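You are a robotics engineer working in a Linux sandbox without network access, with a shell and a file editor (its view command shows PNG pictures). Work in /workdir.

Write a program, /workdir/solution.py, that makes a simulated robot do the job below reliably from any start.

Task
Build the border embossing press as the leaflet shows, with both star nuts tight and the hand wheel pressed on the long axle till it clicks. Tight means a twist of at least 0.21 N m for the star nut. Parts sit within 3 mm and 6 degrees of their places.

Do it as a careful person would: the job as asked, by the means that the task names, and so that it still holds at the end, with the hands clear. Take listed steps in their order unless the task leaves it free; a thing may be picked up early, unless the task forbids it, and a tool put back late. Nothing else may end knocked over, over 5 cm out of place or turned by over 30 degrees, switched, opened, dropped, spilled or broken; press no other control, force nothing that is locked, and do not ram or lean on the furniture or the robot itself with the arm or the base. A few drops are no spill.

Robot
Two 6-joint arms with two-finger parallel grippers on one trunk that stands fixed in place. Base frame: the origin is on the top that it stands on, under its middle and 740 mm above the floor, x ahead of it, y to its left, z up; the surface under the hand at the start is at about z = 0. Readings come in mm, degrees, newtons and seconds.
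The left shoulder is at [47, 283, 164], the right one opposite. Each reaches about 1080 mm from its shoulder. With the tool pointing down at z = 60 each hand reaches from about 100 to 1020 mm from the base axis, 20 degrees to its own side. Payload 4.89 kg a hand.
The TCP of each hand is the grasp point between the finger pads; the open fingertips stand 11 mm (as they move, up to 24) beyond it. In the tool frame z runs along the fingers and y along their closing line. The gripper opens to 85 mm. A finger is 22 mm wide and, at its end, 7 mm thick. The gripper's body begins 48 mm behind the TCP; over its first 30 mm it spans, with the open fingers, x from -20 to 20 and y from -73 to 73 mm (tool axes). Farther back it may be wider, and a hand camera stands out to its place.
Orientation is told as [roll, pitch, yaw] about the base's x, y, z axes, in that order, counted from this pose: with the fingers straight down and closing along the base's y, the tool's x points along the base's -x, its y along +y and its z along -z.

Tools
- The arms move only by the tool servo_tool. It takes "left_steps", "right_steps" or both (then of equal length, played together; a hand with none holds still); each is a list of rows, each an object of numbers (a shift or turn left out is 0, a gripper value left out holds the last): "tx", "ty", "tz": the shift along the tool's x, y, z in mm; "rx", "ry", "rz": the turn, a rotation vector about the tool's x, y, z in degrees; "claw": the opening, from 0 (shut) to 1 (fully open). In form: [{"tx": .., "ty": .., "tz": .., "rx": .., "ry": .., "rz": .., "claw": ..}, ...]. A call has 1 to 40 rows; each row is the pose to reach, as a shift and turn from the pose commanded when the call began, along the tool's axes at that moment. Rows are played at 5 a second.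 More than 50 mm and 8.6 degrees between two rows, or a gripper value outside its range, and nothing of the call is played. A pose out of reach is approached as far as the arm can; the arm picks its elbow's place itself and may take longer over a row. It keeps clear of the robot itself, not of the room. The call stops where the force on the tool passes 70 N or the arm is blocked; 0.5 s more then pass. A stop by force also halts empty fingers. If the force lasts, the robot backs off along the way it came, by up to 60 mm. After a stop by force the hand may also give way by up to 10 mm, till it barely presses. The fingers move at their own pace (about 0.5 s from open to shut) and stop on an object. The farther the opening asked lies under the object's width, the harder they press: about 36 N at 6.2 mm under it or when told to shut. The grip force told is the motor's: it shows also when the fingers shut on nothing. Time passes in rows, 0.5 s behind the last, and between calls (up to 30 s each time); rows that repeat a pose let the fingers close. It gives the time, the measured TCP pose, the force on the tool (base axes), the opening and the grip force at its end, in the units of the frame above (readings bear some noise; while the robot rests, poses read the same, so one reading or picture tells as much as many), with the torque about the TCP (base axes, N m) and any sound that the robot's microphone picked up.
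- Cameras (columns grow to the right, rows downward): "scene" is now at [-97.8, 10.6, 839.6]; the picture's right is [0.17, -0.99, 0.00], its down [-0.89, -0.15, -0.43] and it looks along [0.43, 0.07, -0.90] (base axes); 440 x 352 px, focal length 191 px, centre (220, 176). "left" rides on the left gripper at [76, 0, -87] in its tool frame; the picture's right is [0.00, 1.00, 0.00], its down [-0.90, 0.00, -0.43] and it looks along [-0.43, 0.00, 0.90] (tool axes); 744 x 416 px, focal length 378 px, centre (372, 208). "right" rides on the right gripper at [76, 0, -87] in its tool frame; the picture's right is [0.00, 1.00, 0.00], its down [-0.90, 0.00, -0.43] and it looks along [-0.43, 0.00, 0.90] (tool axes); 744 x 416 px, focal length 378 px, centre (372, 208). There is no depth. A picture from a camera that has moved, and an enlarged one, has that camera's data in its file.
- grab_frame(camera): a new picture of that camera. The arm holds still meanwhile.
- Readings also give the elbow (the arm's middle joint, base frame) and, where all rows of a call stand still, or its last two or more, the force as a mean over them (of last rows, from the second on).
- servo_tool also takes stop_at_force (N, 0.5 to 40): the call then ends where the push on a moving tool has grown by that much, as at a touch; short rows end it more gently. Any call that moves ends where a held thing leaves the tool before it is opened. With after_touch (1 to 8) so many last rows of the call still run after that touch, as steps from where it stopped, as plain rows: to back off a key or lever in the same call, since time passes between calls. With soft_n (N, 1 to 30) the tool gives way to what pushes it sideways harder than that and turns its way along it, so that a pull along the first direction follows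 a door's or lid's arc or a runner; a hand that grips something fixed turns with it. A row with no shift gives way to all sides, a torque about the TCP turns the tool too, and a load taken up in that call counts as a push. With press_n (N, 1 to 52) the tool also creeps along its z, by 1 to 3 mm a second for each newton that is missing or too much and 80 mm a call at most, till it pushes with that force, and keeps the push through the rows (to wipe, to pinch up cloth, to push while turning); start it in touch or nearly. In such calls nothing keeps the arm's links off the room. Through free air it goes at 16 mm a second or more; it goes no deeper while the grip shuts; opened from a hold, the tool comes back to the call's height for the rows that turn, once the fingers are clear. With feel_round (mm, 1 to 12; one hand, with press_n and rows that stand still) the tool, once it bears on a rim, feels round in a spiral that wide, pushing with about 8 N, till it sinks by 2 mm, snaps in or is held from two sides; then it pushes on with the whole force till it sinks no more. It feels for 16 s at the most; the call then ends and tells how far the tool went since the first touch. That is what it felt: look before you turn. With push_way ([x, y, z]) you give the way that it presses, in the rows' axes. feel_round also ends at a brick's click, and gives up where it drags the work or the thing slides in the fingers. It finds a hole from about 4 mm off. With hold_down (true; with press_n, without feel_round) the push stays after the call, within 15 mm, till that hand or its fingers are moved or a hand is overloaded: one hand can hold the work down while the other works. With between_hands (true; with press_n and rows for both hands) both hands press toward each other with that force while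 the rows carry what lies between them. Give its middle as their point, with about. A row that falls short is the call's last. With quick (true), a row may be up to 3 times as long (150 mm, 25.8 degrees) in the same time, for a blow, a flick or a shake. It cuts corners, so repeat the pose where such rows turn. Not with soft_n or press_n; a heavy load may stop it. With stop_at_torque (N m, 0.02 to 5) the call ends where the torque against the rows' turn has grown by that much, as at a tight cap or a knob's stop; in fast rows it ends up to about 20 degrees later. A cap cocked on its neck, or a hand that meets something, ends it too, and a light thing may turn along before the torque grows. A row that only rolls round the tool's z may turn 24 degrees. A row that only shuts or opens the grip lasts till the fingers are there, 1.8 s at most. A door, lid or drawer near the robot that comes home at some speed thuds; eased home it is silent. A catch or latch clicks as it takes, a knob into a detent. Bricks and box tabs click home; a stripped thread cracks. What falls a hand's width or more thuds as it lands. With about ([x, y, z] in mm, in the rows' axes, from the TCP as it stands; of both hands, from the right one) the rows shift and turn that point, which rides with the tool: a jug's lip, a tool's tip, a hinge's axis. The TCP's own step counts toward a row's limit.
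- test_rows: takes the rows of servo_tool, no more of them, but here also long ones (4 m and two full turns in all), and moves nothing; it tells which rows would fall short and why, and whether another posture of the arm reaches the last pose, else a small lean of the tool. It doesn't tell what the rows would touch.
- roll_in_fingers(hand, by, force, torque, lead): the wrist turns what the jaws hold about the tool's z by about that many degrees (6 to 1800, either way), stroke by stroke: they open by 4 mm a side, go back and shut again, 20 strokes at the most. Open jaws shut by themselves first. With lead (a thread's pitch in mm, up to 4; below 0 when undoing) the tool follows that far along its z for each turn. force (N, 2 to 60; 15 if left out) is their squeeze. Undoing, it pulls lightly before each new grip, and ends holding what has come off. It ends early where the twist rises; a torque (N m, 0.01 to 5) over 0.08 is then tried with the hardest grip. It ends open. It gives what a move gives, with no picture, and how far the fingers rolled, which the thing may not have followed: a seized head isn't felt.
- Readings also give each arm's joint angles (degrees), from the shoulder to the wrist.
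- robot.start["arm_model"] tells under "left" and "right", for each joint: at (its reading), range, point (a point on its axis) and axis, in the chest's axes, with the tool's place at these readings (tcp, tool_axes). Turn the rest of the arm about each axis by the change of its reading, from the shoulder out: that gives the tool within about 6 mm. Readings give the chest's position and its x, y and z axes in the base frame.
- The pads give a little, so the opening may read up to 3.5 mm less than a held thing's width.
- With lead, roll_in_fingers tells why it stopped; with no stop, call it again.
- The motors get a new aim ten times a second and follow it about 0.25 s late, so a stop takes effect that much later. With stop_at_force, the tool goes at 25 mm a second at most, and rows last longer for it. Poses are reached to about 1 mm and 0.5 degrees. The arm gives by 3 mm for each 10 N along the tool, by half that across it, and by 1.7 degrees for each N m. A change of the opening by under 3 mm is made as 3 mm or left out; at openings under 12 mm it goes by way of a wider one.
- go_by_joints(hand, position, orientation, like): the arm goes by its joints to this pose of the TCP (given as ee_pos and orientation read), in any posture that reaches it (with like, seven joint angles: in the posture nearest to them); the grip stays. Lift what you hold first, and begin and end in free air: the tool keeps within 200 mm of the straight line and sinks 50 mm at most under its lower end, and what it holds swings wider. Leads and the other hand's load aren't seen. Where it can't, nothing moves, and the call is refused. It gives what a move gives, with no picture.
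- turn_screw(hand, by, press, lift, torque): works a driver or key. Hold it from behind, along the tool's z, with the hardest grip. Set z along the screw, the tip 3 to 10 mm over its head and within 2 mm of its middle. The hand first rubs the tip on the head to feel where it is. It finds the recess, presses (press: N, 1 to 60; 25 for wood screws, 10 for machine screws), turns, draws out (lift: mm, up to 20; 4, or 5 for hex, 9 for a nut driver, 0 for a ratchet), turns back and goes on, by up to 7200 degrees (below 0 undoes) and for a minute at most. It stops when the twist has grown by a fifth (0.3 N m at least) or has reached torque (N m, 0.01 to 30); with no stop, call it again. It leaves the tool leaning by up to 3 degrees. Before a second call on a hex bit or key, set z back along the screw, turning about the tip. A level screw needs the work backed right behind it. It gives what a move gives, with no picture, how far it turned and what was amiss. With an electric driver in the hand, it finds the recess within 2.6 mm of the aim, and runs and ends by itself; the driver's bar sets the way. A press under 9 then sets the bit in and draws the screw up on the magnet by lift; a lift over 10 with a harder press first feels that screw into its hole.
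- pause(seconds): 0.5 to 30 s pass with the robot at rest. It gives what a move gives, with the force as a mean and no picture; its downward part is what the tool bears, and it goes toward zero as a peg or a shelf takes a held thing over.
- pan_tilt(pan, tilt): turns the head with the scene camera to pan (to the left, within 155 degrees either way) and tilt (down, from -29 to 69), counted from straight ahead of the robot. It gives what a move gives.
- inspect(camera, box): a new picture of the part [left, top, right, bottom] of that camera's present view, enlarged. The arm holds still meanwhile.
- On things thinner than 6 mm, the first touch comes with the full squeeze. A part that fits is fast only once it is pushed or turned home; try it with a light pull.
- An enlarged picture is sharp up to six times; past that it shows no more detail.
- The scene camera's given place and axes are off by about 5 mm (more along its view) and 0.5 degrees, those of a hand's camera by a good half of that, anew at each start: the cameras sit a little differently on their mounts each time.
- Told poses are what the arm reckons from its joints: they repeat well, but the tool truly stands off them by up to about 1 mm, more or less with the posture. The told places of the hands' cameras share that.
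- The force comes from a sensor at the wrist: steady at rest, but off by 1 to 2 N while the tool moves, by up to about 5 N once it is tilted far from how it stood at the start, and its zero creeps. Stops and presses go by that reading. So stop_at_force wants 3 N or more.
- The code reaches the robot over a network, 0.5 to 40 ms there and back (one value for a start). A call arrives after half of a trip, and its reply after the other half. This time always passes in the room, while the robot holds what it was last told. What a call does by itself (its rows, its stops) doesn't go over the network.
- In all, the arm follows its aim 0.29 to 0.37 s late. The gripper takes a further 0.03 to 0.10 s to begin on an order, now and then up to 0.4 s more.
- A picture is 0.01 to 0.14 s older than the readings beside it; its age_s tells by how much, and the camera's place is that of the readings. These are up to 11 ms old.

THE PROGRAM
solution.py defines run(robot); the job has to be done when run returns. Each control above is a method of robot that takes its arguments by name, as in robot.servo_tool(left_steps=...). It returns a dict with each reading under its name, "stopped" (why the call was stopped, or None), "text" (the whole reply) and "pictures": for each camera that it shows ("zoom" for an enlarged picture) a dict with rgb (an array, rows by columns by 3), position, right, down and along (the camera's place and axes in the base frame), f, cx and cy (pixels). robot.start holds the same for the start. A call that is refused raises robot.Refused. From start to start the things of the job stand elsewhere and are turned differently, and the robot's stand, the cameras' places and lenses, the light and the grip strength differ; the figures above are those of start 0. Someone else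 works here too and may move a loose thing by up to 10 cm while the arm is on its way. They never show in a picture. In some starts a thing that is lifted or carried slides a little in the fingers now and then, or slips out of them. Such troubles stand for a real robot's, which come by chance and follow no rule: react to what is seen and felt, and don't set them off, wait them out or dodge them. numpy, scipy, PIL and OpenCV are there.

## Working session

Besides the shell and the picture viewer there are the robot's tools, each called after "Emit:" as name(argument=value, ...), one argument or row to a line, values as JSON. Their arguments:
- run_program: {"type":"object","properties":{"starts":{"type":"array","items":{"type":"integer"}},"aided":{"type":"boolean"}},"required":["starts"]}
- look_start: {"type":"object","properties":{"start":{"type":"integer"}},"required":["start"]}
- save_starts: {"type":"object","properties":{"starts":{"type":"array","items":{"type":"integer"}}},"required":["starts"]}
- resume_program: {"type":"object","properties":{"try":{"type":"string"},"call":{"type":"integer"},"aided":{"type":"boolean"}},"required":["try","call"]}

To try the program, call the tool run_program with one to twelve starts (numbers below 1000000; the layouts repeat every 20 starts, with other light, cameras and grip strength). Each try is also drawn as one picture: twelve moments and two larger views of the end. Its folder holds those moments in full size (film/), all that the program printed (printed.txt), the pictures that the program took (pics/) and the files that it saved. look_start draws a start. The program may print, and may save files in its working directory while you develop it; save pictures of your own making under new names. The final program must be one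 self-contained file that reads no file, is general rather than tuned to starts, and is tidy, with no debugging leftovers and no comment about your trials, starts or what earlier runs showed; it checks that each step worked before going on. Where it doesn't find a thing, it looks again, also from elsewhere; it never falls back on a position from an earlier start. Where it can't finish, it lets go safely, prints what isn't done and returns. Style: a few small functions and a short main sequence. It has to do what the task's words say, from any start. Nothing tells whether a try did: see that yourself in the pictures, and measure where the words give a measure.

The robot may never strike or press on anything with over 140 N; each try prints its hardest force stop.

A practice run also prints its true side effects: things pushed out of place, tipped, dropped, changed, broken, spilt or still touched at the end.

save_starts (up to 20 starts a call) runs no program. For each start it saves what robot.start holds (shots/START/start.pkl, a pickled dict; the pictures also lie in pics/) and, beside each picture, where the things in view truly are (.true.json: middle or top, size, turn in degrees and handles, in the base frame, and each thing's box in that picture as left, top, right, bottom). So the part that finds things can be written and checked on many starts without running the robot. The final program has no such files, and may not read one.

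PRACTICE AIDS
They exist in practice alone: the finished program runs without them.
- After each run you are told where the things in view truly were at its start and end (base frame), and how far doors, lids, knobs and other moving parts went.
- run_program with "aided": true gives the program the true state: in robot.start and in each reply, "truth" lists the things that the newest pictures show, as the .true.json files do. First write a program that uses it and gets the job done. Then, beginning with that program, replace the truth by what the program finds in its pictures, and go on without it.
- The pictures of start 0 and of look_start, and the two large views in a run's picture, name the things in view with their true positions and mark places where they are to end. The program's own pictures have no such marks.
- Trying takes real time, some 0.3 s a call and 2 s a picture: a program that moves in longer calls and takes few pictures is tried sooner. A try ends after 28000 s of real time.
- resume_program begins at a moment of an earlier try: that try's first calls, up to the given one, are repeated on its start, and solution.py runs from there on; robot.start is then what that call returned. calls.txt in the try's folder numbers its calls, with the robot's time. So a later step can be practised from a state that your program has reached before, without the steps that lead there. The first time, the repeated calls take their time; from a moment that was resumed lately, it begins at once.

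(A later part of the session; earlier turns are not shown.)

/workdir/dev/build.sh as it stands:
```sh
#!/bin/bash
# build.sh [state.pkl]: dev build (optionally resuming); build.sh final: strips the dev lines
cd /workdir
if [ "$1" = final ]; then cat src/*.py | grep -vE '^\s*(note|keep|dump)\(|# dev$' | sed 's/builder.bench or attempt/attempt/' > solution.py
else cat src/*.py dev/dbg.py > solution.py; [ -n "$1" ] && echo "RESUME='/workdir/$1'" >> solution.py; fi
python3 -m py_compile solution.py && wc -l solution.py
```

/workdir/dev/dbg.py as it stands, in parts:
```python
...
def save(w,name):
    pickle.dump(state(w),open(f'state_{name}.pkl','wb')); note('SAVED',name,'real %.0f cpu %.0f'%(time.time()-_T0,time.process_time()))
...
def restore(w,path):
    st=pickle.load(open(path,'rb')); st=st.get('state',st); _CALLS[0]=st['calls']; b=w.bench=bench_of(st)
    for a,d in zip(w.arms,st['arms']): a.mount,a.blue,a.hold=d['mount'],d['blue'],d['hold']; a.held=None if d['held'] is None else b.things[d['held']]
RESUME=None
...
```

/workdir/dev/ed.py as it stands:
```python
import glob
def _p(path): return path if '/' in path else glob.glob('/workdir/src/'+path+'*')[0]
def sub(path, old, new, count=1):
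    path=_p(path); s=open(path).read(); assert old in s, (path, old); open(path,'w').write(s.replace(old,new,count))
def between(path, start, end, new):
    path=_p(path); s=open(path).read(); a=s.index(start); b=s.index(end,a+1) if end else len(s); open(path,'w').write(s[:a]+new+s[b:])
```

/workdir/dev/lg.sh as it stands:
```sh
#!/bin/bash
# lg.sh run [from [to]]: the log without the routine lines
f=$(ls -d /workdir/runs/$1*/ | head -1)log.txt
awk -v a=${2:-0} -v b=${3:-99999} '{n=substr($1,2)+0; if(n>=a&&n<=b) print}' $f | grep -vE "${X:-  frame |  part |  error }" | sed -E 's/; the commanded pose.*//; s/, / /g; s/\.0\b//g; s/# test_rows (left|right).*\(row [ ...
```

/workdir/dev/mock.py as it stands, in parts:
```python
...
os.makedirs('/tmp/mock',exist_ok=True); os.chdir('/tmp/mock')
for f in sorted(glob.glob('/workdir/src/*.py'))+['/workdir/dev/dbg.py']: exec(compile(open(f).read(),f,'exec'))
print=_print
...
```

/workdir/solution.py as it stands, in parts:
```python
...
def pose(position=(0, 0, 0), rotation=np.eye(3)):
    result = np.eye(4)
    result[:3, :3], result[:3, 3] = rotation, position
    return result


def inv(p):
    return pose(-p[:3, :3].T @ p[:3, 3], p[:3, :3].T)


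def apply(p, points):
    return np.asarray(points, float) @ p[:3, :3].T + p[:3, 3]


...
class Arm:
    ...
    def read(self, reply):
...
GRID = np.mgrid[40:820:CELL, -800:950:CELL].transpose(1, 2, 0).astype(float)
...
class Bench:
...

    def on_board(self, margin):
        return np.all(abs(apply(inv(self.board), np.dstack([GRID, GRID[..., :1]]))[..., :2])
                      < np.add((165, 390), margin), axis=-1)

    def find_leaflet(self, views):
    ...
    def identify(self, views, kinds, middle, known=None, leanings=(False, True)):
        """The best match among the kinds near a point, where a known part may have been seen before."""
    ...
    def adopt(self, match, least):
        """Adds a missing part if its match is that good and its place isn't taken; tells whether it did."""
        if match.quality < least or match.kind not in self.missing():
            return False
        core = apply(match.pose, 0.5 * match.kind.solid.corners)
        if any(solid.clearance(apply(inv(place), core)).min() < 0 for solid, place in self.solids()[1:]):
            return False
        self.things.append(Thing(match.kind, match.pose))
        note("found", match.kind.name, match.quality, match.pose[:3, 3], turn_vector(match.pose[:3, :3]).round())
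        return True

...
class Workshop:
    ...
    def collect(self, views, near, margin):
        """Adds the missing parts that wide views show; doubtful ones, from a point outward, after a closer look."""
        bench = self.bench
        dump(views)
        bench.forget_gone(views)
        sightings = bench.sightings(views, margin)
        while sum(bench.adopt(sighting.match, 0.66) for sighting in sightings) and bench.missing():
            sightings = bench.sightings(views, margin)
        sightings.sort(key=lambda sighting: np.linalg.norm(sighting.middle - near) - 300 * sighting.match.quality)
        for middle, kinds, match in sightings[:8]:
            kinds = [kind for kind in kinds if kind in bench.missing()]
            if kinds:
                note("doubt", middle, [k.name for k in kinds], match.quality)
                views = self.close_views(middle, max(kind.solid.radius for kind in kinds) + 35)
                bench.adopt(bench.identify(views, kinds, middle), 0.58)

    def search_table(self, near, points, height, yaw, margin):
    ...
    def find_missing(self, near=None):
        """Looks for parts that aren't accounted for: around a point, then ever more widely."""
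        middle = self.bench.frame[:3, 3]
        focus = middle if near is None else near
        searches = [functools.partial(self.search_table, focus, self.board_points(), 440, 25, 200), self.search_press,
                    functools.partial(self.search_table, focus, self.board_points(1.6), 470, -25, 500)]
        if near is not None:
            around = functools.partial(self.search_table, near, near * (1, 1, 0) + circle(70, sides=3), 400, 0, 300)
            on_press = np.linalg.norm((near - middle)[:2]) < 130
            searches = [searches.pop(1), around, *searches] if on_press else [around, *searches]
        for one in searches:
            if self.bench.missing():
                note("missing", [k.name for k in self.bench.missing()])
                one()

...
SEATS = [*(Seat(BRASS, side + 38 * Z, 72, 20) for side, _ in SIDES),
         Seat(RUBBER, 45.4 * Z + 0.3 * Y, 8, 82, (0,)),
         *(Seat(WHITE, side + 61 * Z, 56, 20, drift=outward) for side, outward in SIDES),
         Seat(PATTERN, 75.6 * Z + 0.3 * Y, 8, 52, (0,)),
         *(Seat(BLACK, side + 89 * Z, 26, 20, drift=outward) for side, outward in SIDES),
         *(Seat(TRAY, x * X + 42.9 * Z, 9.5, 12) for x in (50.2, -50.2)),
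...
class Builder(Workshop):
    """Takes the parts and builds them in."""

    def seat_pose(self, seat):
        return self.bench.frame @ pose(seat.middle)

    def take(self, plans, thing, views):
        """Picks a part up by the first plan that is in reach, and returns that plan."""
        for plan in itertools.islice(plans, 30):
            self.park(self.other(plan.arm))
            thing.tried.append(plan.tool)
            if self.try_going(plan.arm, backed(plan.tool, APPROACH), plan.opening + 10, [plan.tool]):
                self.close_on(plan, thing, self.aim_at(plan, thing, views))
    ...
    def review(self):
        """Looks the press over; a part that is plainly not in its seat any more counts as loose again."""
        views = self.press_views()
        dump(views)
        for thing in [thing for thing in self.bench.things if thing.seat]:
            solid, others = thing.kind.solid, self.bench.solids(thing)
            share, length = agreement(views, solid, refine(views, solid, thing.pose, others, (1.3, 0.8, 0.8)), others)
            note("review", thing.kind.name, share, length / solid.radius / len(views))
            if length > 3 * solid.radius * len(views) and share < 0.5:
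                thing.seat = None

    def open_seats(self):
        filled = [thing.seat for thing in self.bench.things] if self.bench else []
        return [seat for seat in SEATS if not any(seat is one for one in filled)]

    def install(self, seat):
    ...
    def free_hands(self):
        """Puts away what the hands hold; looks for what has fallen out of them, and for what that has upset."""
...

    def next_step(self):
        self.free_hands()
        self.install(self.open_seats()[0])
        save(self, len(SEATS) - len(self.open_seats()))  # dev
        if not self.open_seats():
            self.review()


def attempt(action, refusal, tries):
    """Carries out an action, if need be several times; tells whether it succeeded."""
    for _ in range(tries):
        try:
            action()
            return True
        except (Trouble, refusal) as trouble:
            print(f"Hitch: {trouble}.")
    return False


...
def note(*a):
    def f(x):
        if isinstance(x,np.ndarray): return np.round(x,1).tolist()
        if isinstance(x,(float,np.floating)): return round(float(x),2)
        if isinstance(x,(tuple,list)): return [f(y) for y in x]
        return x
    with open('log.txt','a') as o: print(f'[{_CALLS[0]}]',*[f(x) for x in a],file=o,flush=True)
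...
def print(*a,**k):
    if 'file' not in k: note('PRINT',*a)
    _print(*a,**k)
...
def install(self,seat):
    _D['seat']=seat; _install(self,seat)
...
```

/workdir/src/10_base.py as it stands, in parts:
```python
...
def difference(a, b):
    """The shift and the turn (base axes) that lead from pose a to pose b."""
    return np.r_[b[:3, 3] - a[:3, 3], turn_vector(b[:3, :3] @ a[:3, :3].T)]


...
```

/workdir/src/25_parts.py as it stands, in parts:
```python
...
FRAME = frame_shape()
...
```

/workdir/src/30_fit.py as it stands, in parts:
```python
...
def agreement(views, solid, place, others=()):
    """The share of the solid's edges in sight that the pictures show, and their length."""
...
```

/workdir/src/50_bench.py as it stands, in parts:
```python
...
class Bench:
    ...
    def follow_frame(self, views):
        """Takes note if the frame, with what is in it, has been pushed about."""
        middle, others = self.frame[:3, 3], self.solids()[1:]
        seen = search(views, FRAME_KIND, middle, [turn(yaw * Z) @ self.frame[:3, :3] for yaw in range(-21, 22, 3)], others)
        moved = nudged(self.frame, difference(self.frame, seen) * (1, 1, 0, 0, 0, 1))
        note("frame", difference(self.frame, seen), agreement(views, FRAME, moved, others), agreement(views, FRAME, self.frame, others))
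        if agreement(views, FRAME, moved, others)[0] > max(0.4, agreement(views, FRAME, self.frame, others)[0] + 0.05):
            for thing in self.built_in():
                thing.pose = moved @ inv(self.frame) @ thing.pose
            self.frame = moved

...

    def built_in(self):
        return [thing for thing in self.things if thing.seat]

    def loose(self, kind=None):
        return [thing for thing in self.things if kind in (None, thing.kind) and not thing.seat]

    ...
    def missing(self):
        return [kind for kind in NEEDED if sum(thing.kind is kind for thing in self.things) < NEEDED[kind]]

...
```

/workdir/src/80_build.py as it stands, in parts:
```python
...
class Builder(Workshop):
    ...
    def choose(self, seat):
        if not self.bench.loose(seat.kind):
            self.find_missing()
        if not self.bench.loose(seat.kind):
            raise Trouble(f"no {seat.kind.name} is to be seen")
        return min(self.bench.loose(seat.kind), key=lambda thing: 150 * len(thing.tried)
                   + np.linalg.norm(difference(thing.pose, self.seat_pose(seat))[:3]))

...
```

```bash
cd /workdir; cat src/60_plan.py
```

```text
# ---------------------------------------------------------------- planning grasps and routes

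# hold is the tool's pose in the part's axes; tool is where the part is taken, goal where it is to go.
Grasp = collections.namedtuple("Grasp", "hold width cost")
Plan = collections.namedtuple("Plan", "arm grasp tool goal opening", defaults=[None, None])
APPROACH = 50


def apart(solid, place, obstacles, enough=12):
    """The least distance of a placed solid from the obstacles, up to enough."""
    corners, least = apply(place, solid.corners), enough
    low, high = corners.min(axis=0) - enough, corners.max(axis=0) + enough
    for other, where in obstacles:
        theirs = apply(where, other.corners)
        if np.all(theirs.min(axis=0) < high) and np.all(theirs.max(axis=0) > low):
            between = inv(where) @ place
            least = min(least, other.nearest(apply(between, solid.edges[0]), least),
                        solid.nearest(apply(inv(between), other.edges[0]), least))
    return least


def distance(solid, place, obstacles, enough=12):
    """The least distance of a placed solid from the table and the obstacles, up to enough."""
    return min(apply(place, solid.corners)[:, 2].min(), apart(solid, place, obstacles, enough))


def lies_on(upper, lower):
    """Whether lifting one part would lift another."""
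    def gap(height):
        return apart(lower.kind.solid, shifted(lower.pose, height * Z), [(upper.kind.solid, upper.pose)])

    return min(gap(height) for height in (5, 10, 20)) < min(gap(0), 0) - 1.5


def room(arm, tool, gap, obstacles, enough=12):
    """How far the hand and wrist keep from everything; negative where the arm can't take that pose."""
    _, _, wrist, slack = arm.posture(tool)
    if slack < 0:
        return slack
    least = min([wrist[:, 2].min()] + [solid.clearance(apply(inv(place), wrist)).min() for solid, place in obstacles
                                       if solid.radius > 100]) - 55
    return least if least < 0 else distance(hand_shape(round(gap)), tool, obstacles, min(least, enough))


def space_at(arm, tool, gap, obstacles, load):
    """How far the hand and its load, given as (solid, pose in the tool's axes), keep from everything."""
    hand = room(arm, tool, gap, obstacles)
    return min(hand, distance(load[0], tool @ load[1], obstacles)) if load and hand > 0 else hand


def detours(arm, start, end):
    """Sorts of ways between two poses, the most direct first; each sort has its stops for rising heights."""
    def lifted(tool, height):
        return shifted(tool, max(0, height - tool[2, 3]) * Z)

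    def outward(tool):
        away = (tool[:3, 3] - arm.foot) * (1, 1, 0)
        return shifted(tool, max(0, 330 - np.linalg.norm(away)) * unit(unit(away) + 0.3 * X))

    hub = pose((420, (start[1, 3] + end[1, 3]) / 2, 0), tool_axes(-Z, (arm.yaw(start) + arm.yaw(end)) / 2))
    for between, heights in itertools.product(([start, end], [outward(start), outward(end)], [start, hub, end],
                                               [outward(start), hub, outward(end)]),
                                              ((0, 80, 120, 170, 220), (290, 360))):
        yield [[start, between[0]] + [lifted(tool, height) for tool in between] + [between[-1], end] for height in heights]


def clear_ways(arm, start, end, space):
    """Lists of poses from start to end along which the space never gets tighter than it was, or than a margin."""
    def clear(legs, margin):
        best = space(start)
        for tool in (tool for leg in legs for tool in arm.line(*leg, 15)):
            here = space(tool)
            if here < min(best, margin) - 1:
                return False
            best = max(best, here)
        return True

    seen = set()
    for margin, sort in itertools.product((12, 3), detours(arm, start, end)) if space(end) > 0 else ():
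        for stops in sort:
            legs = [(a, b) for a, b in zip(stops, stops[1:]) if abs(difference(a, b)).max() > 0.01]
            if np.array(legs).tobytes() in seen:
                break
            if clear(legs, min(margin, space(end))):
                seen.add(np.array(legs).tobytes())
                yield [tool for leg in legs for tool in arm.line(*leg) + [leg[1]]] or [end]
                break


def route(arm, end, gap, obstacles, onward=()):
    """Poses that lead the hand and its load clear of everything to a pose, or None.

    The poses in onward have to be in reach from there.
    """
    load = arm.held and (arm.held.kind.solid, inv(arm.hold))
    ways = clear_ways(arm, arm.aim, end, lambda tool: space_at(arm, tool, gap, obstacles, load))
    return next((poses for poses in itertools.islice(ways, 4) if arm.reaches(poses + list(onward))), None)


@functools.cache
def contacts(kind, index):
    """Points of the two faces that the pads touch in one of a part's grips."""
    line, middle, width = kind.grips[index]
    plane = np.mgrid[-34:34:0.7, -34:34:0.7].reshape(2, -1).T @ swing(Z, line).T[:2] + middle
    faces = [plane + side * (width / 2 - 0.5) * line for side in both(1)]
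    return [face[kind.solid.clearance(face) < 0] for face in faces]


@functools.cache
def grasps(kind, index, lean):
    """Ways to take a part in one of its grips, with the tool turned by lean about the closing line."""
    line, middle, width = kind.grips[index]
    pointing = turn(lean * line) @ (X if abs(line[2]) > 0.5 else -Z)
    across, found = np.cross(line, pointing), []
    for depth, aside in itertools.product(range(-8, 13, 2), (0, -4, 4, -8, 8)):
        tip = middle + depth * pointing + aside * across
        covered = min(np.sum((abs((face - tip) @ across) < 10) & (abs((face - tip) @ pointing + 14) < 13))
                      for face in contacts(kind, index))
        found.append((covered, tip, abs(aside)))
    most, result = max(covered for covered, _, _ in found), []
    for (covered, tip, aside), side in itertools.product(found, both(1)):
        hold = pose(tip - fingertip(width) * pointing, np.column_stack([side * across, side * line, pointing]))
        if covered > 0.3 * most:
            result.append(Grasp(hold, width, 20 * (1 - covered / most) + 0.5 * aside + 3 * index))
    return result


def cheapest(options, rate):
    """Yields options, given as (cost, option), by rising cost.

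    rate(option) is called only as needed; it gives a further cost and the completed option, or None.
    """
    queue = [(cost, i, option, False) for i, (cost, option) in enumerate(options)]
    heapq.heapify(queue)
    while queue:
        cost, i, option, rated = heapq.heappop(queue)
        if rated:
            yield option
        elif rating := rate(option):
            heapq.heappush(queue, (cost + rating[0], i, rating[1], True))


def awkwardness(arm, tool):
    """A cost for a leaning tool, a cramped arm and a reach across to the other side."""
    posture = arm.posture(tool)
    return (angle(tool[:3, 2], -Z) ** 2 / 150 + abs(posture.twist) / 60 + max(0, 40 - posture.slack) / 4
            + max(0, 10 - posture.slack) + max(0, -arm.sign * tool[1, 3]) / 15)


def tightness(space):
    return 3 * max(0, 3.5 - space) ** 2


def backed(tool, by):
    return shifted(tool, -by * tool[:3, 2])


def rate_pick(plan, kind, obstacles, clutter):
    """The cost of how closely the hand passes things as it takes a part, and the plan with its opening."""
    arm, (hold, width, _), aloft = plan.arm, plan.grasp, pose(500 * Z)
    shut = min(room(arm, shifted(plan.tool, up * Z), width, obstacles, 4) for up in (0, APPROACH))
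    if shut > 1 and distance(hand_shape(round(width + 5)), aloft @ hold, [(kind.solid, aloft)]) > 1.5:
        for spare in (16, 9):
            space = min(room(arm, backed(plan.tool, by), width + spare, obstacles, shut) for by in (0, 15, APPROACH))
            if space > 1:
                brushing = max(0, 5 - distance(hand_shape(round(width + spare)), shifted(plan.tool, 5 * Z), clutter, 5))
                return tightness(space) + (16 - spare) / 2 + 2 * brushing, plan._replace(opening=width + spare)
    return None


def room_to_release(arm, tool, width, obstacles):
    return min(room(arm, backed(tool, by), width + spare, obstacles, 4) for by, spare in ((0, 0), (0, 8), (30, 8)))


def picks(arms, thing, indices, leans):
    """All the ways of both arms to take a part that aren't far out of the question, as (cost, plan)."""
    kind = thing.kind
    for alike, index, lean in itertools.product(kind.alike, indices, leans):
        place = thing.pose @ alike
        for grasp in grasps(kind, index, lean):
            tool = place @ grasp.hold
            if tool[2, 2] < -0.4 and abs(tool[2, 1]) < 0.6:
                failures = sum(abs(tool[:3, 1] @ old[:3, 1]) > 0.9 and tool[:3, 2] @ old[:3, 2] > 0.98
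                               and np.linalg.norm(tool[:3, 3] - old[:3, 3]) < 30 for old in thing.tried)
                yield from ((grasp.cost + 12 * failures, Plan(arm, grasp, tool)) for arm in arms)


def fitting_plans(arms, bench, thing, seat):
    """Plans that take a part from where it lies straight to its seat, the best first."""
    kind, obstacles = thing.kind, bench.obstacles(thing)
    goals = [bench.frame @ pose(seat.middle, spin) for spin in (turns(Z, 8) if kind is NUT else [np.eye(3)])]

    def rate(plan):
        arm, (hold, width, _) = plan.arm, plan.grasp
        goal = min(goals, key=lambda goal: awkwardness(arm, goal @ hold))
        pick = rate_pick(plan._replace(goal=goal), kind, obstacles, bench.clutter)
        if pick and (space := room_to_release(arm, goal @ hold, width, obstacles)) > 1:
            return pick[0] + tightness(space) + awkwardness(arm, plan.tool) + awkwardness(arm, goal @ hold), pick[1]
        return None

    return cheapest([(cost + rough_cost(plan), plan) for cost, plan in picks(arms, thing, [0], seat.leans)
                     if kind is not NUT or abs(plan.grasp.hold[1, 3]) < 1], rate)


def rough_cost(plan):
    return (angle(plan.tool[:3, 2], -Z) ** 2 + angle(plan.grasp.hold[:3, 2], -Z) ** 2) / 150


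def righting_cost(arm, place, obstacles):
    """How awkward it is to come at a part from its top, where it lies on its side."""
    if abs(place[2, 2]) > 0.5:
        return 0
    pointing = -unit(place[:3, 2] + Z)
    line = unit(np.cross(pointing, Z))
    tool = backed(pose(place[:3, 3], np.column_stack([np.cross(line, pointing), line, pointing])), 40)
    return awkwardness(arm, tool) + 50 * (room(arm, tool, 50, obstacles, 1) < 0)


def resting_place(arm, bench, kind, grasp, up, obstacles):
    """A pose on a free part of the board where this grasp can set a part down with that side up, or None."""
    level = swing(up, Z)
    height = BOARD_TOP - (kind.solid.corners @ level.T)[:, 2].min()
    goals = [pose((*spot, height), turn(yaw * Z) @ level) for spot in bench.free_spots(arm, kind)
             for yaw in range(0, 360, 30)]
    goals.sort(key=lambda goal: awkwardness(arm, goal @ grasp.hold) + righting_cost(arm, goal, obstacles))
    return next((goal for goal in goals[:16] if room_to_release(arm, goal @ grasp.hold, grasp.width, obstacles) > 1.5),
                None)


def staging_plans(arms, bench, thing):
    """Plans that set a part down in the open: first those that leave it more upright, then those that don't."""
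    kind, obstacles = thing.kind, bench.obstacles(thing)
    tipped = min(angle((thing.pose @ alike)[:3, 2], Z) for alike in kind.alike)
    ups = [alike[:3, :3] @ up for up in resting_ups(kind) for alike in kind.alike if up[2] < 0.99]

    def rate(option):
        plan, up = option
        pick = rate_pick(plan, kind, obstacles, bench.clutter)
        if pick and (goal := resting_place(plan.arm, bench, kind, plan.grasp, up, obstacles)) is not None:
            space = room_to_release(plan.arm, goal @ plan.grasp.hold, plan.grasp.width, obstacles)
            return pick[0] + tightness(space) + awkwardness(plan.arm, plan.tool), pick[1]._replace(goal=goal)
        return None

    takes = list(picks(arms, thing, range(len(kind.grips)), range(0, 360, 15)))
    for group in ([Z] + [up for up in ups if angle(up, Z) < tipped - 45],
                  [up for up in ups if abs(angle(up, Z) - tipped) <= 45]):
        yield from cheapest([(cost + (angle(plan.tool[:3, 2], -Z) ** 2 + lean ** 2) / 150 + angle(up, Z), (plan, up))
                             for cost, plan in takes for up in group
                             if (lean := angle(plan.grasp.hold[:3, 2], -up)) < 65], rate)


def pushes(arms, thing, by, obstacles):
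    """The arms and tool poses from which shut fingers can push a part along by that shift."""
    solid, way = thing.kind.solid, unit(by)
    low = np.r_[thing.pose[:2, 3], apply(thing.pose, solid.corners)[:, 2].min() + 3.5]
    tools = [backed(pose(low, tool_axes(pointing, np.degrees(np.arctan2(way[1], way[0])) + yaw)), fingertip(0))
             for pointing in (-Z, *unit(circle(0.3, -Z, sides=4))) for yaw in range(0, 360, 90)]
    for arm, tool in sorted(itertools.product(arms, tools), key=lambda option: awkwardness(*option)):
        while apart(hand_shape(0), tool, [(solid, thing.pose)]) < 4:
            tool = shifted(tool, -3 * way)
        if all(room(arm, shifted(tool, step), 0, obstacles) > 1.5 for step in np.linspace(0 * by, by, 10)):
            yield arm, tool, by


def pushing_plans(arms, bench, thing):
    """Ways to push a part out into the open, as (arm, tool, shift); those that free it best first."""
    solid, obstacles, place = thing.kind.solid, bench.obstacles(thing), shifted(thing.pose, 3 * Z)
    now = apart(solid, place, obstacles[1:], 40)
    gains = [(apart(solid, shifted(place, by), obstacles[1:], 40) - length / 20, by)
             for length in (40, 90, 150) for by in circle(length, sides=36)]
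    for gain, by in sorted(gains, key=lambda option: -option[0]):
        if gain > now and all(apart(solid, shifted(place, step), obstacles) > min(now, 0) - 1
                              for step in np.linspace(0 * by, by, 10)):
            yield from itertools.islice(pushes(arms, thing, by, obstacles), 2)
```

```bash
cd /workdir; cat > /tmp/e.py <<'EOF'
exec(open('/workdir/dev/ed.py').read())
between('80','    def next_step(self):','def attempt(','''    def recover(self):
        """Sets things in order after a step that went wrong."""
        at_press = any(self.bench.near_press(arm.pose[:3, 3], 200) for arm in self.arms)
        fallen = self.free_hands()
        if fallen is not None:
            self.find_missing(fallen)
        if at_press:
            self.review()

    def next_step(self):
        """Builds the next part in, and looks the press over after the last one."""
        if self.upset:
            self.recover()
        self.upset = True
        for seat in self.open_seats()[:1]:
            self.install(seat)
        save(self, len(SEATS) - len(self.open_seats()))  # dev
        if not self.open_seats():
            self.review()
        self.upset = False


''')
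sub('80','''    """Takes the parts and builds them in."""
''','''    """Takes the parts and builds them in."""

    upset = False  # whether the last step was broken off
''')
sub('80','and share < 0.5:','and share < 0.45:')
sub('50','''    def built_in(self):''','''    def near_press(self, point, within):
        return np.linalg.norm((point - self.frame[:3, 3])[:2]) < within

    def built_in(self):''')
sub('70','''            on_press = np.linalg.norm((near - middle)[:2]) < 130
''','''            on_press = self.bench.near_press(near, 130)
''')
sub('70','''        middle = self.bench.frame[:3, 3]
        focus = middle if near is None else near
''','''        focus = self.bench.frame[:3, 3] if near is None else near
''')
sub('/workdir/dev/dbg.py',"""    for a,d in zip(w.arms,st['arms']): a.mount""","""    for t in b.things: t.fast=bool(t.seat and t.seat.short)
    for a,d in zip(w.arms,st['arms']): a.mount""")
EOF
python3 /tmp/e.py; dev/build.sh; python3 -m pyflakes solution.py 2>&1 | head; ls runs | tail -20; dev/lg.sh 032_start64 690 720 | head -60; dev/lg.sh 032_start66 740 775 | head -50; ls runs/032_start64 runs/032_start66 | grep pkl | tr '\n' ' '
```

```text
1990 solution.py
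python3.13: No module named pyflakes
027_start32
028_start32
029_start20
029_start24
029_start39
029_start41
029_start43
029_start46
029_start48
029_start52
030_start24
031_start24
032_start60
032_start61
032_start64
032_start66
032_start69
032_start72
032_start75
032_start79
[699] review white block 0.81 0.9
[699] review brass block 0.83 1.01
[699] review brass block 0.86 1.53
[699] review white block 0.86 1.85
[699] review black block 0 0
[699] review rubber roller 0.59 0.89
[699] review black block 0.93 0.98
[699] review pattern roller 0.89 0.04
[699] review feed tray 0.79 4.51
[699] review feed tray 0.85 6.06
[699] review top plate 0.73 5.9
[699] missing ['star nut']
[710]   on press [426.8 55.8 133.1] 24 73
[710] found star nut 0.8 [425.4 52.8 131.8] [-2 -0 1]
[716] examined star nut 2 0.87 [-0.1 0.1 -0.4]
[716] check star nut [0 -0 3.7 0.5 -2.6 0] False
[719] hover left 28.5 [0.8 0 17.6] [1 -2 -36] 44.5 [0.1 -0.1 0.2 -0.2 0.2 0] [0.86 126.28]
[747] in [0 0 0] [0 0.3 -0.2 0.3 -2.3 -0] [2.1 -1.4 -3]
[748] press [2 -6.7 -2.8] 
[749] press [1.9 -13.1 -2.4] 
[750]   # servo_tool heard: snap
[750] press [2.3 -17.7 -2.2] snap
[757] check hand wheel [0.6 -0.5 -0.6 -0 -0 0.1] True
[757] SAVED 14 real 1428 cpu 252
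[770] review brass block 0.72 1.3
[770] review feed tray 0.62 5.15
[770] review white block 0.64 1.13
[770] review white block 0.63 1.06
[770] review black block 0 0
[770] review rubber roller 0.55 0.51
[770] review brass block 0.77 0.72
[770] review hand wheel 0.5 4.02
[770] review star nut 0.58 7.6
[770] review pattern roller 0.59 0.08
[770] review black block 0.72 0.65
[770] review feed tray 0.55 5.16
[770] review top plate 0.62 4.82
[770] review star nut 0.51 7.56
state_1.pkl state_10.pkl state_11.pkl state_2.pkl state_3.pkl state_4.pkl state_5.pkl state_6.pkl state_7.pkl state_8.pkl state_9.pkl views_277.pkl views_290.pkl views_429.pkl views_438.pkl views_519.pkl views_530.pkl views_600.pkl views_611.pkl views_66.pkl views_699.pkl views_710.pkl state_1.pkl state_10.pkl state_11.pkl state_12.pkl state_13.pkl state_14.pkl state_2.pkl state_3.pkl state_4.pkl state_5.pkl state_6.pkl state_7.pkl state_8.pkl state_9.pkl views_360.pkl views_426.pkl views_530.pkl views_540.pkl views_653.pkl views_66.pkl views_662.pkl views_770.pkl 
```

```bash
cd /workdir; dev/build.sh runs/032_start64/views_710.pkl
```

```text
1991 solution.py
```

Emit:
resume_program(
  try="runs/032_start64",
  call=710,
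)

```text
start 64: the program ran to its end; ended at 1698 s after 301 calls; force stops 0; side effects: none; picture: runs/036_start64/film.png
truly, at the start (base frame, mm): brass block middle [391.0, 375.0, 17.0], turned -172.0 degrees; brass block middle [374.0, -314.0, 17.0], turned 48.0 degrees; white block middle [279.0, -117.0, 24.0], turned 101.0 degrees; white block middle [281.0, -190.0, 24.0], turned -176.0 degrees; black block middle [272.0, 252.0, 22.0], turned 135.0 degrees; black block middle [305.0, -301.0, 22.0], turned 22.0 degrees; rubber roller middle [490.0, 206.0, 24.0], turned 180.0 degrees; pattern roller middle [420.0, 215.0, 24.0], turned -180.0 degrees; top plate middle [490.0, -225.0, 21.0], turned -90.0 degrees; feed tray middle [497.0, -369.0, 34.0], turned 80.0 degrees; feed tray middle [497.0, 333.0, 34.0], turned -115.0 degrees; hand wheel middle [301.0, -344.0, 32.0], turned -141.0 degrees; star nut middle [381.0, -139.0, 17.0], turned 109.0 degrees; teal ribbon reel middle [720.0, -500.0, 10.0], turned 90.0 degrees; press leaflet middle [677.0, -38.0, 133.0], turned -90.0 degrees; gold ribbon reel middle [696.0, -604.0, 30.0], turned 90.0 degrees
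truly, at the end (base frame, mm): rubber roller middle [405.0, -9.0, 55.0], turned 0.0 degrees; pattern roller middle [406.0, 1.0, 85.0], turned -180.0 degrees; top plate middle [405.0, 0.0, 116.0], turned -90.0 degrees; feed tray middle [355.0, 0.0, 52.0], turned 90.0 degrees; feed tray middle [455.0, 0.0, 52.0], turned -90.0 degrees; hand wheel middle [301.0, -344.0, 32.0], turned -149.0 degrees; star nut middle [425.0, 53.0, 133.0], turned 117.0 degrees; star nut middle [263.0, -224.0, 17.0], turned -24.0 degrees; napkin middle [430.0, 561.0, 27.0], its own corners [[329.0, 667.0, 45.0], [367.0, 530.0, 0.0], [522.0, 466.0, 8.0], [581.0, 547.0, 15.0]], 23% lying open; gold ribbon reel middle [696.0, -604.0, 30.0], turned 90.0 degrees
Hitch: the star nut doesn't go into its place.
Hitch: the star nut doesn't go into its place.
Hitch: the star nut doesn't go into its place.
Hitch: the star nut doesn't go into its place.
Hitch: the star nut doesn't go into its place.
Hitch: the star nut doesn't go into its place.
Hitch: the star nut has moved.
Not done: star nut, star nut, hand wheel.
```

```bash
cd /workdir; X='  frame ' W=230 dev/lg.sh 036 | head -90
```

```text
[716] examined star nut 2 0.83 [0.8 0.1 -3.4]
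[719] hover right 28.5 [0.8 0 19.6] [1 -0 -3] 44.5 [0.1 0.3 0.1 -1 -1.1 -0.1] [0.78 126.32]
[721] down [-0.1 -0.7 0.4 0.2 -0 0.2] [-0.6 0.4 1.1] None
[723] shut 28.4 [-0.4 0.3 1.3]
[731]   part [1.2 -1.7 1.5 -4.2 -3.8 -0.1] [[0.81 105.03] [0.86 104.6]]
[736]   part [0.2 0.2 0.5 1.9 2.1 -0.8] [[0.83 109.24] [0.86 103.77]]
[738] PRINT Hitch: the star nut doesn't go into its place.
[741] set down [1 -0.3 -0.6 0.2 0.1 0.2] [-0.5 -0.5 1.6]
[756] frame [0.3 -0.3 -0.1 -0 0 0] [0.86 1740.48] [0.67 1755.28]
[756] review feed tray 0.81 4.53
[756] review feed tray 0.85 6.11
[756] review top plate 0.76 5.93
[762] examined star nut 2 0.82 [-0.6 0.1 -0.3]
[765] hover right 28.5 [0.8 0 19.6] [1 -1 30] 44.5 [-0.1 0.1 0.2 -0.2 0 -0.2] [0.83 126.29]
[767] down [-0.2 -0.2 0.2 0 0.2 0.2] [-0.5 -0.2 0.8] None
[769] shut 28.1 [-0.3 -0.6 0.8]
[777]   part [1.6 -0.7 0.5 -0.4 0.2 0.1] [[0.83 113.5] [0.83 105.24]]
[782]   part [-0.2 -0.1 0.4 -0.1 -0 0] [[0.83 113.49] [0.81 105.25]]
[784] PRINT Hitch: the star nut doesn't go into its place.
[787] set down [0.9 -1 -0.3 -0 0.1 0.2] [-0.7 -0.1 1.2]
[802] frame [0 0.1 -0.3 -0 -0 0] [0.83 1753.72] [0.82 1753.7]
[802] review feed tray 0.8 4.54
[802] review feed tray 0.88 6.02
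[802] review top plate 0.77 5.93
[808] examined star nut 2 0.86 [-0.5 -0.4 -0.7]
[811] hover right 28.5 [0.8 0 19.6] [1 -1 56] 44.5 [0 0.2 0.4 0.2 0 0.1] [0.85 126.3]
[813] down [-0.3 -0.3 0.6 -0.1 0.3 0.1] [-0.1 -0.1 0.8] None
[815] shut 28.1 [-0.2 0 1]
[823]   part [0.1 0.5 0.9 1.2 2.3 0.3] [[0.83 100.17] [0.84 111.5]]
[828]   part [-0.1 -0.2 -0.2 0.1 -0.1 0] [[0.83 100.2] [0.85 111.06]]
[830] PRINT Hitch: the star nut doesn't go into its place.
[833] set down [0.2 1.2 -0.2 0.4 0.3 -0] [-0.4 0.2 1.2]
[850] frame [-0.1 -0 -0.1 0 -0 0] [0.87 1754.7] [0.84 1755.86]
[850] review feed tray 0.8 4.54
[850] review feed tray 0.86 6.09
[850] review top plate 0.75 5.93
[856] examined star nut 2 0.85 [-0.4 0.3 -0.5]
[859] hover right 28.5 [0.8 0 19.6] [2 -1 4] 44.5 [-0.3 0.4 -0.2 0 -0.2 0.2] [0.79 126.31]
[861] down [-0.6 0.5 0.6 0.3 0.4 0.1] [-0.2 -0.3 0.3] None
[863] shut 28.1 [-0.6 0 0.6]
[871]   part [1 -0.1 0.2 -0.1 -0.1 0] [[0.83 113.65] [0.79 125.44]]
[878]   part [-0.1 -0.2 0.3 0.4 -0.4 -0] [[0.84 113.74] [0.82 120.32]]
[881]   error [1 0.7 -3.5 -0.2 0.6 -0] [-0.5 -0.3 -3.2 0.1 -0.1 0]
[884]   part [0.3 -0.1 0.1 0.5 -0.4 0.1] [[0.85 113.13] [0.78 121.47]]
[885] PRINT Hitch: the star nut doesn't go into its place.
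[888] set down [-1 -0 -0.6 0.1 -0 0.2] [-0.1 -0.3 1.3]
[903] frame [-0.2 0 0.3 -0.1 0 -0] [0.83 1753.59] [0.81 1752.98]
[903] review feed tray 0.8 4.52
[903] review feed tray 0.87 6.07
[903] review top plate 0.78 5.93
[909] examined star nut 2 0.86 [-0.8 0.1 -0.4]
[912] hover right 28.5 [0.8 0 19.6] [1 -0 -47] 44.5 [-0.2 0.2 -0 0.1 0.3 -0.1] [0.82 126.29]
[914] down [-0.3 0.1 0.3 -0.1 -0 0.1] [-0.6 -0.6 0.5] None
[916] shut 28.1 [-0.7 -0.6 0.7]
[924]   part [-0 -0.3 1 0.8 -0.6 0] [[0.84 95.17] [0.75 111.59]]
[929]   part [0.1 -0 0.1 0.4 -0.2 0] [[0.81 95.26] [0.79 110.16]]
[931] PRINT Hitch: the star nut doesn't go into its place.
[934] set down [0.1 0.3 -0.4 0.4 -0.1 0.2] [-0.6 -0.4 0.9]
[951] frame [0 0 -0.2 -0.1 -0.1 0] [0.83 1752.94] [0.83 1751.84]
[951] review feed tray 0.81 4.53
[951] review feed tray 0.86 6.11
[951] review top plate 0.76 5.93
[957] examined star nut 2 0.83 [-0.3 -0.2 -0.8]
[960] hover right 28.5 [0.8 0 19.6] [1 -1 30] 44.5 [-0 0.2 0.3 -0.3 -0.3 0.2] [0.83 126.29]
[962] down [-0.3 1 0.7 0.5 0.1 -0.3] [-0.7 -0.4 0.2] None
[964] shut 28.4 [-0.8 -0.8 0.4]
[972]   part [-0.9 1 1.4 3.4 4.7 1] [[0.82 100.05] [0.84 108.2]]
[979]   part [-0.3 -0.3 0 -0.3 0.1 0] [[0.83 99.88] [0.71 113.85]]
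[982] PRINT Hitch: the star nut doesn't go into its place.
[985] set down [-0.2 -1.4 -0.4 -0.2 0.2 0.1] [0 -0.4 0.9]
[1000] frame [-0.2 0.2 -0.4 -0.1 0.2 -0] [0.71 1750.47] [0.68 1754.34]
[1000] review feed tray 0.81 4.5
[1000] review feed tray 0.87 6.03
[1000] review top plate 0.78 5.92
[1006] examined star nut 2 0.84 [0.2 -0.7 -0.5]
[1009] hover right 28.5 [0.8 0 19.6] [0 -2 82] 44.5 [0 -0 0 -0.2 -0 -0] [0.05 126.3]
[1009] PRINT Hitch: the star nut has moved.
[1011] PRINT Not done: star nut star nut hand wheel.
```

View /workdir/runs/036_start64/film.png

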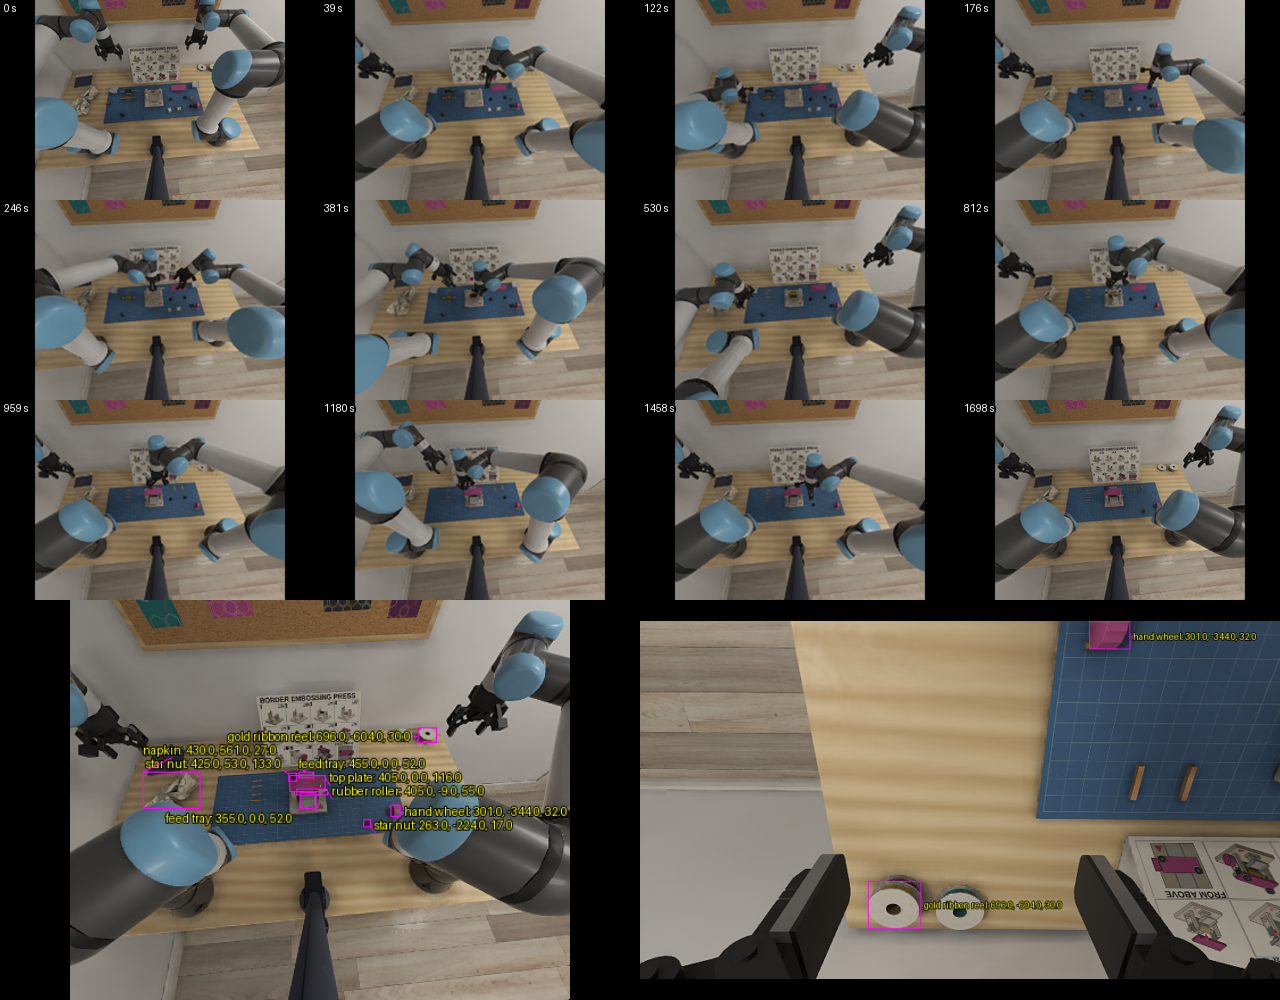

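```bash
cd /workdir; cat > /tmp/e.py <<'EOF'
exec(open('/workdir/dev/ed.py').read())
sub('80','''        if not self.bench.loose(seat.kind):
            self.find_missing()
''','''        if seat.kind in self.bench.missing():
            self.find_missing()
''')
sub('50','''        if agreement(views, FRAME, moved, others)[0] > max(0.4, agreement(views, FRAME, self.frame, others)[0] + 0.05):
''','''        old, new = (agreement(views, FRAME, place, others)[0] for place in (self.frame, moved))
        if new > max(0.4, old + 0.05) and abs(difference(self.frame, moved)).max() > 1.2:
''')
EOF
python3 /tmp/e.py; dev/build.sh runs/032_start64/views_710.pkl
```

```text
1992 solution.py
```

Emit:
resume_program(
  try="runs/032_start64",
  call=710,
)

```text
start 64: the program ran to its end; ended at 1840 s after 194 calls; force stops 0; side effects: none; picture: runs/037_start64/film.png
truly, at the start (base frame, mm): brass block middle [391.0, 375.0, 17.0], turned -172.0 degrees; brass block middle [374.0, -314.0, 17.0], turned 48.0 degrees; white block middle [279.0, -117.0, 24.0], turned 101.0 degrees; white block middle [281.0, -190.0, 24.0], turned -176.0 degrees; black block middle [272.0, 252.0, 22.0], turned 135.0 degrees; black block middle [305.0, -301.0, 22.0], turned 22.0 degrees; rubber roller middle [490.0, 206.0, 24.0], turned 180.0 degrees; pattern roller middle [420.0, 215.0, 24.0], turned -180.0 degrees; top plate middle [490.0, -225.0, 21.0], turned -90.0 degrees; feed tray middle [497.0, -369.0, 34.0], turned 80.0 degrees; feed tray middle [497.0, 333.0, 34.0], turned -115.0 degrees; hand wheel middle [301.0, -344.0, 32.0], turned -141.0 degrees; star nut middle [381.0, -139.0, 17.0], turned 109.0 degrees; teal ribbon reel middle [720.0,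 -500.0, 10.0], turned 90.0 degrees; press leaflet middle [677.0, -38.0, 133.0], turned -90.0 degrees; gold ribbon reel middle [696.0, -604.0, 30.0], turned 90.0 degrees
truly, at the end (base frame, mm): brass block middle [405.0, 54.0, 47.0], turned 90.0 degrees; brass block middle [405.0, -53.0, 47.0], turned 90.0 degrees; white block middle [405.0, 54.0, 70.0], turned 90.0 degrees; white block middle [405.0, -53.0, 70.0], turned 91.0 degrees; black block middle [404.0, 54.0, 98.0], turned 90.0 degrees; rubber roller middle [405.0, -7.0, 55.0], turned 0.0 degrees; pattern roller middle [405.0, 1.0, 85.0], turned -180.0 degrees; top plate middle [404.0, 0.0, 116.0], turned -90.0 degrees; feed tray middle [355.0, 0.0, 52.0], turned 90.0 degrees; feed tray middle [454.0, 1.0, 52.0], turned -90.0 degrees; hand wheel middle [405.0, -76.0, 55.0], turned 0.0 degrees; star nut middle [424.0, 54.0, 128.0], turned 81.0 degrees; star nut middle [385.0, -52.0, 128.0], turned -118.0 degrees; napkin middle [430.0, 561.0, 27.0], its own corners [[329.0, 667.0, 45.0], [367.0, 530.0, 0.0], [522.0, 466.0, 8.0], [581.0, 547.0, 15.0]], 23% lying open; gold ribbon reel middle [696.0, -604.0, 30.0], turned 90.0 degrees; patterned paper pad middle [665.0, 640.0, 5.0], turned -83.0 degrees
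The press is built.
```

```bash
cd /workdir; W=200 dev/lg.sh 037 | head -70; dev/build.sh && cat dev/x_drop.py >> solution.py
```

```text
[710] missing ['star nut']
[730] doubt [435.9 222.3 20] ['star nut'] 0
[738] doubt [505.9 212.3 20] ['star nut'] 0
[744] doubt [506 222.4 20] ['star nut'] 0
[750] doubt [693.4 -569.7 17.4] ['star nut'] 0.56
[757] missing ['star nut']
[768]   on press [426.8 55.8 133.1] 24 66
[768] found star nut 0.78 [425.4 52.6 131.7] [-1 -1 1]
[774] examined star nut 2 0.88 [-0.1 0.5 -0.1]
[777] hover left 28.5 [0.8 0 17.6] [1 -2 -36] 44.5 [-0.2 -0.1 -0.3 -0.4 0.5 0.2] [0.87 126.29]
[779] down [0.5 0.2 -0.9 0.1 0 0] [1.4 0 0.9] None
[781] shut 27.5 [-2.8 -3.6 1.3]
[784]   # roll_in_fingers fingers rolled: 720 / strokes: 6
[784] rolled 1.51 [-1 0 0.9 1.1 -2.4 -0.1] None
[786]   # roll_in_fingers fingers rolled: 720 / strokes: 6
[786] rolled -0.49 [-0.5 0.7 0.1 -0.6 0.1 -0.1] None
[788]   # roll_in_fingers fingers rolled: 0 / strokes: 2 / stopped: the twist at the wrist rose to the torque asked for
[788] rolled -0.99 [-0.6 0.6 0.1 -0.1 0.2 -12.4] the twist at the wrist rose to the torque asked for
[790]   # roll_in_fingers fingers rolled: 17 / strokes: 2 / stopped: the twist at the wrist rose to the torque asked for
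[792]   # roll_in_fingers fingers rolled: 25 / strokes: 2 / stopped: the twist at the wrist rose to the torque asked for
[794]   # roll_in_fingers fingers rolled: 0 / strokes: 2 / stopped: the twist at the wrist rose to the torque asked for
[799] check star nut [0.4 -0.4 -1.6 0.3 -0.8 0] True
[799] SAVED 12 real 172 cpu 21
[807] examined star nut 2 0.83 [0.9 0.5 -3.8]
[810] hover right 28.5 [0.8 0 19.6] [1 -0 -3] 44.5 [-0 0.1 0 -0.9 -1.1 -0.1] [0.76 126.32]
[812] down [-0.1 -0.2 -0.2 0.3 0.2 0.1] [-0.4 -0.3 0.5] None
[814] shut 27.5 [-0.6 -0.4 0.6]
[827] in [0 0 0] [0 0.1 -0.9 0.2 -0.1 -0.2] [-0.5 -0.7 0.3]
[828]   # roll_in_fingers fingers rolled: 720 / strokes: 6
[828] rolled 4.2 [-0.4 0.2 3.5 -0.4 -0.8 0.5] None
[830]   # roll_in_fingers fingers rolled: 720 / strokes: 6
[830] rolled 2.2 [0.1 0.5 4.4 -0.1 0.2 -0.1] None
[832]   # roll_in_fingers fingers rolled: 720 / strokes: 6
[832] rolled 0.2 [-0.2 0.4 0.2 0 0.3 -0.3] None
[834]   # roll_in_fingers fingers rolled: 18 / strokes: 2 / stopped: the twist at the wrist rose to the torque asked for
[834] rolled -0.3 [-0.9 0.3 0.1 -0.4 -0.1 -24.2] the twist at the wrist rose to the torque asked for
2x [836]   # roll_in_fingers fingers rolled: 8 / strokes: 2 / stopped: the twist at the wrist rose to the torque asked for
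[840]   # roll_in_fingers fingers rolled: 15 / strokes: 2 / stopped: the twist at the wrist rose to the torque asked for
[845] check star nut [0 0.1 -0.6 1.3 0.7 0] True
[845] SAVED 13 real 328 cpu 26
[853] examined hand wheel 2 0.89 [0 0.8 -0.1]
[856] hover right 46.7 [0 -6.6 19.5] [-3 50 -96] 62.7 [-0.3 0.3 0.8 -0.3 -0.8 0] [0.81 172.02]
[858] down [-0.8 0.4 0.5 -0.2 -0.1 -0.3] [-3 -1 0] None
[860] shut 46.7 [3.1 -2.8 10.3]
[876] in [0 0 0] [0.8 0.3 -0 -0.1 3.5 -0.1] [-1.2 -2.4 -1.8]
[877] press [-1.2 -7.7 -1.2] 
[878] press [-1.4 -14.4 -0.4] 
[879] press [-1.7 -17.8 -0.1] 
[880]   # servo_tool heard: snap
[880] press [-1.4 -22.1 -0.4] snap
[889] check hand wheel [0.2 -0.5 -0.5 -0.1 -0 -0] True
[889] SAVED 14 real 364 cpu 32
[904] frame [-0.3 0.1 -0.2 -0.2 -0 0.1] [0.84 1486.11] [0.75 1486.77]
[904] review star nut 0.71 7.84
[904] review hand wheel 0.82 5.03
[904] review feed tray 0.85 4.24
[904] review feed tray 0.86 6.11
[904] review top plate 0.76 4.88
[904] review star nut 0.77 7.63
[904] PRINT The press is built.
1991 solution.py
```

```bash
cd /workdir; cat > /tmp/e.py <<'EOF'
exec(open('/workdir/dev/ed.py').read())
sub('50','''    def on_board(self, margin):
        return np.all(abs(apply(inv(self.board), np.dstack([GRID, GRID[..., :1]]))[..., :2])
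                      < np.add((165, 390), margin), axis=-1)
''','''    def on_board(self, margin, points=GRID):
        local = (points[..., :2] - self.board[:2, 3]) @ self.board[:2, :2]
        return np.all(abs(local) < np.add((165, 390), margin), axis=-1)
''')
sub('50','''        """Adds a missing part if its match is that good and its place isn't taken; tells whether it did."""
        if match.quality < least or match.kind not in self.missing():
            return False
''','''        """Adds a missing part if its match is that good, or better still off the board; tells whether it did."""
        if match.kind not in self.missing() or match.quality < least + 0.1 * ~self.on_board(20, match.pose[:3, 3]):
            return False
''')
sub('70','''                bench.adopt(bench.identify(views, kinds, middle), 0.58)
''','''                match = bench.identify(views, kinds, middle)
                note("  close look", match.quality)
                bench.adopt(match, 0.58)
''')
EOF
python3 /tmp/e.py; dev/build.sh && cat dev/x_drop.py >> solution.py; python3 -c "
import numpy as np
print(0.1*~np.all(np.array([True,False]),axis=-1), 0.1*~np.all(np.array([True,True]),axis=-1))"
```

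```text
1993 solution.py
0.1 0.0
```

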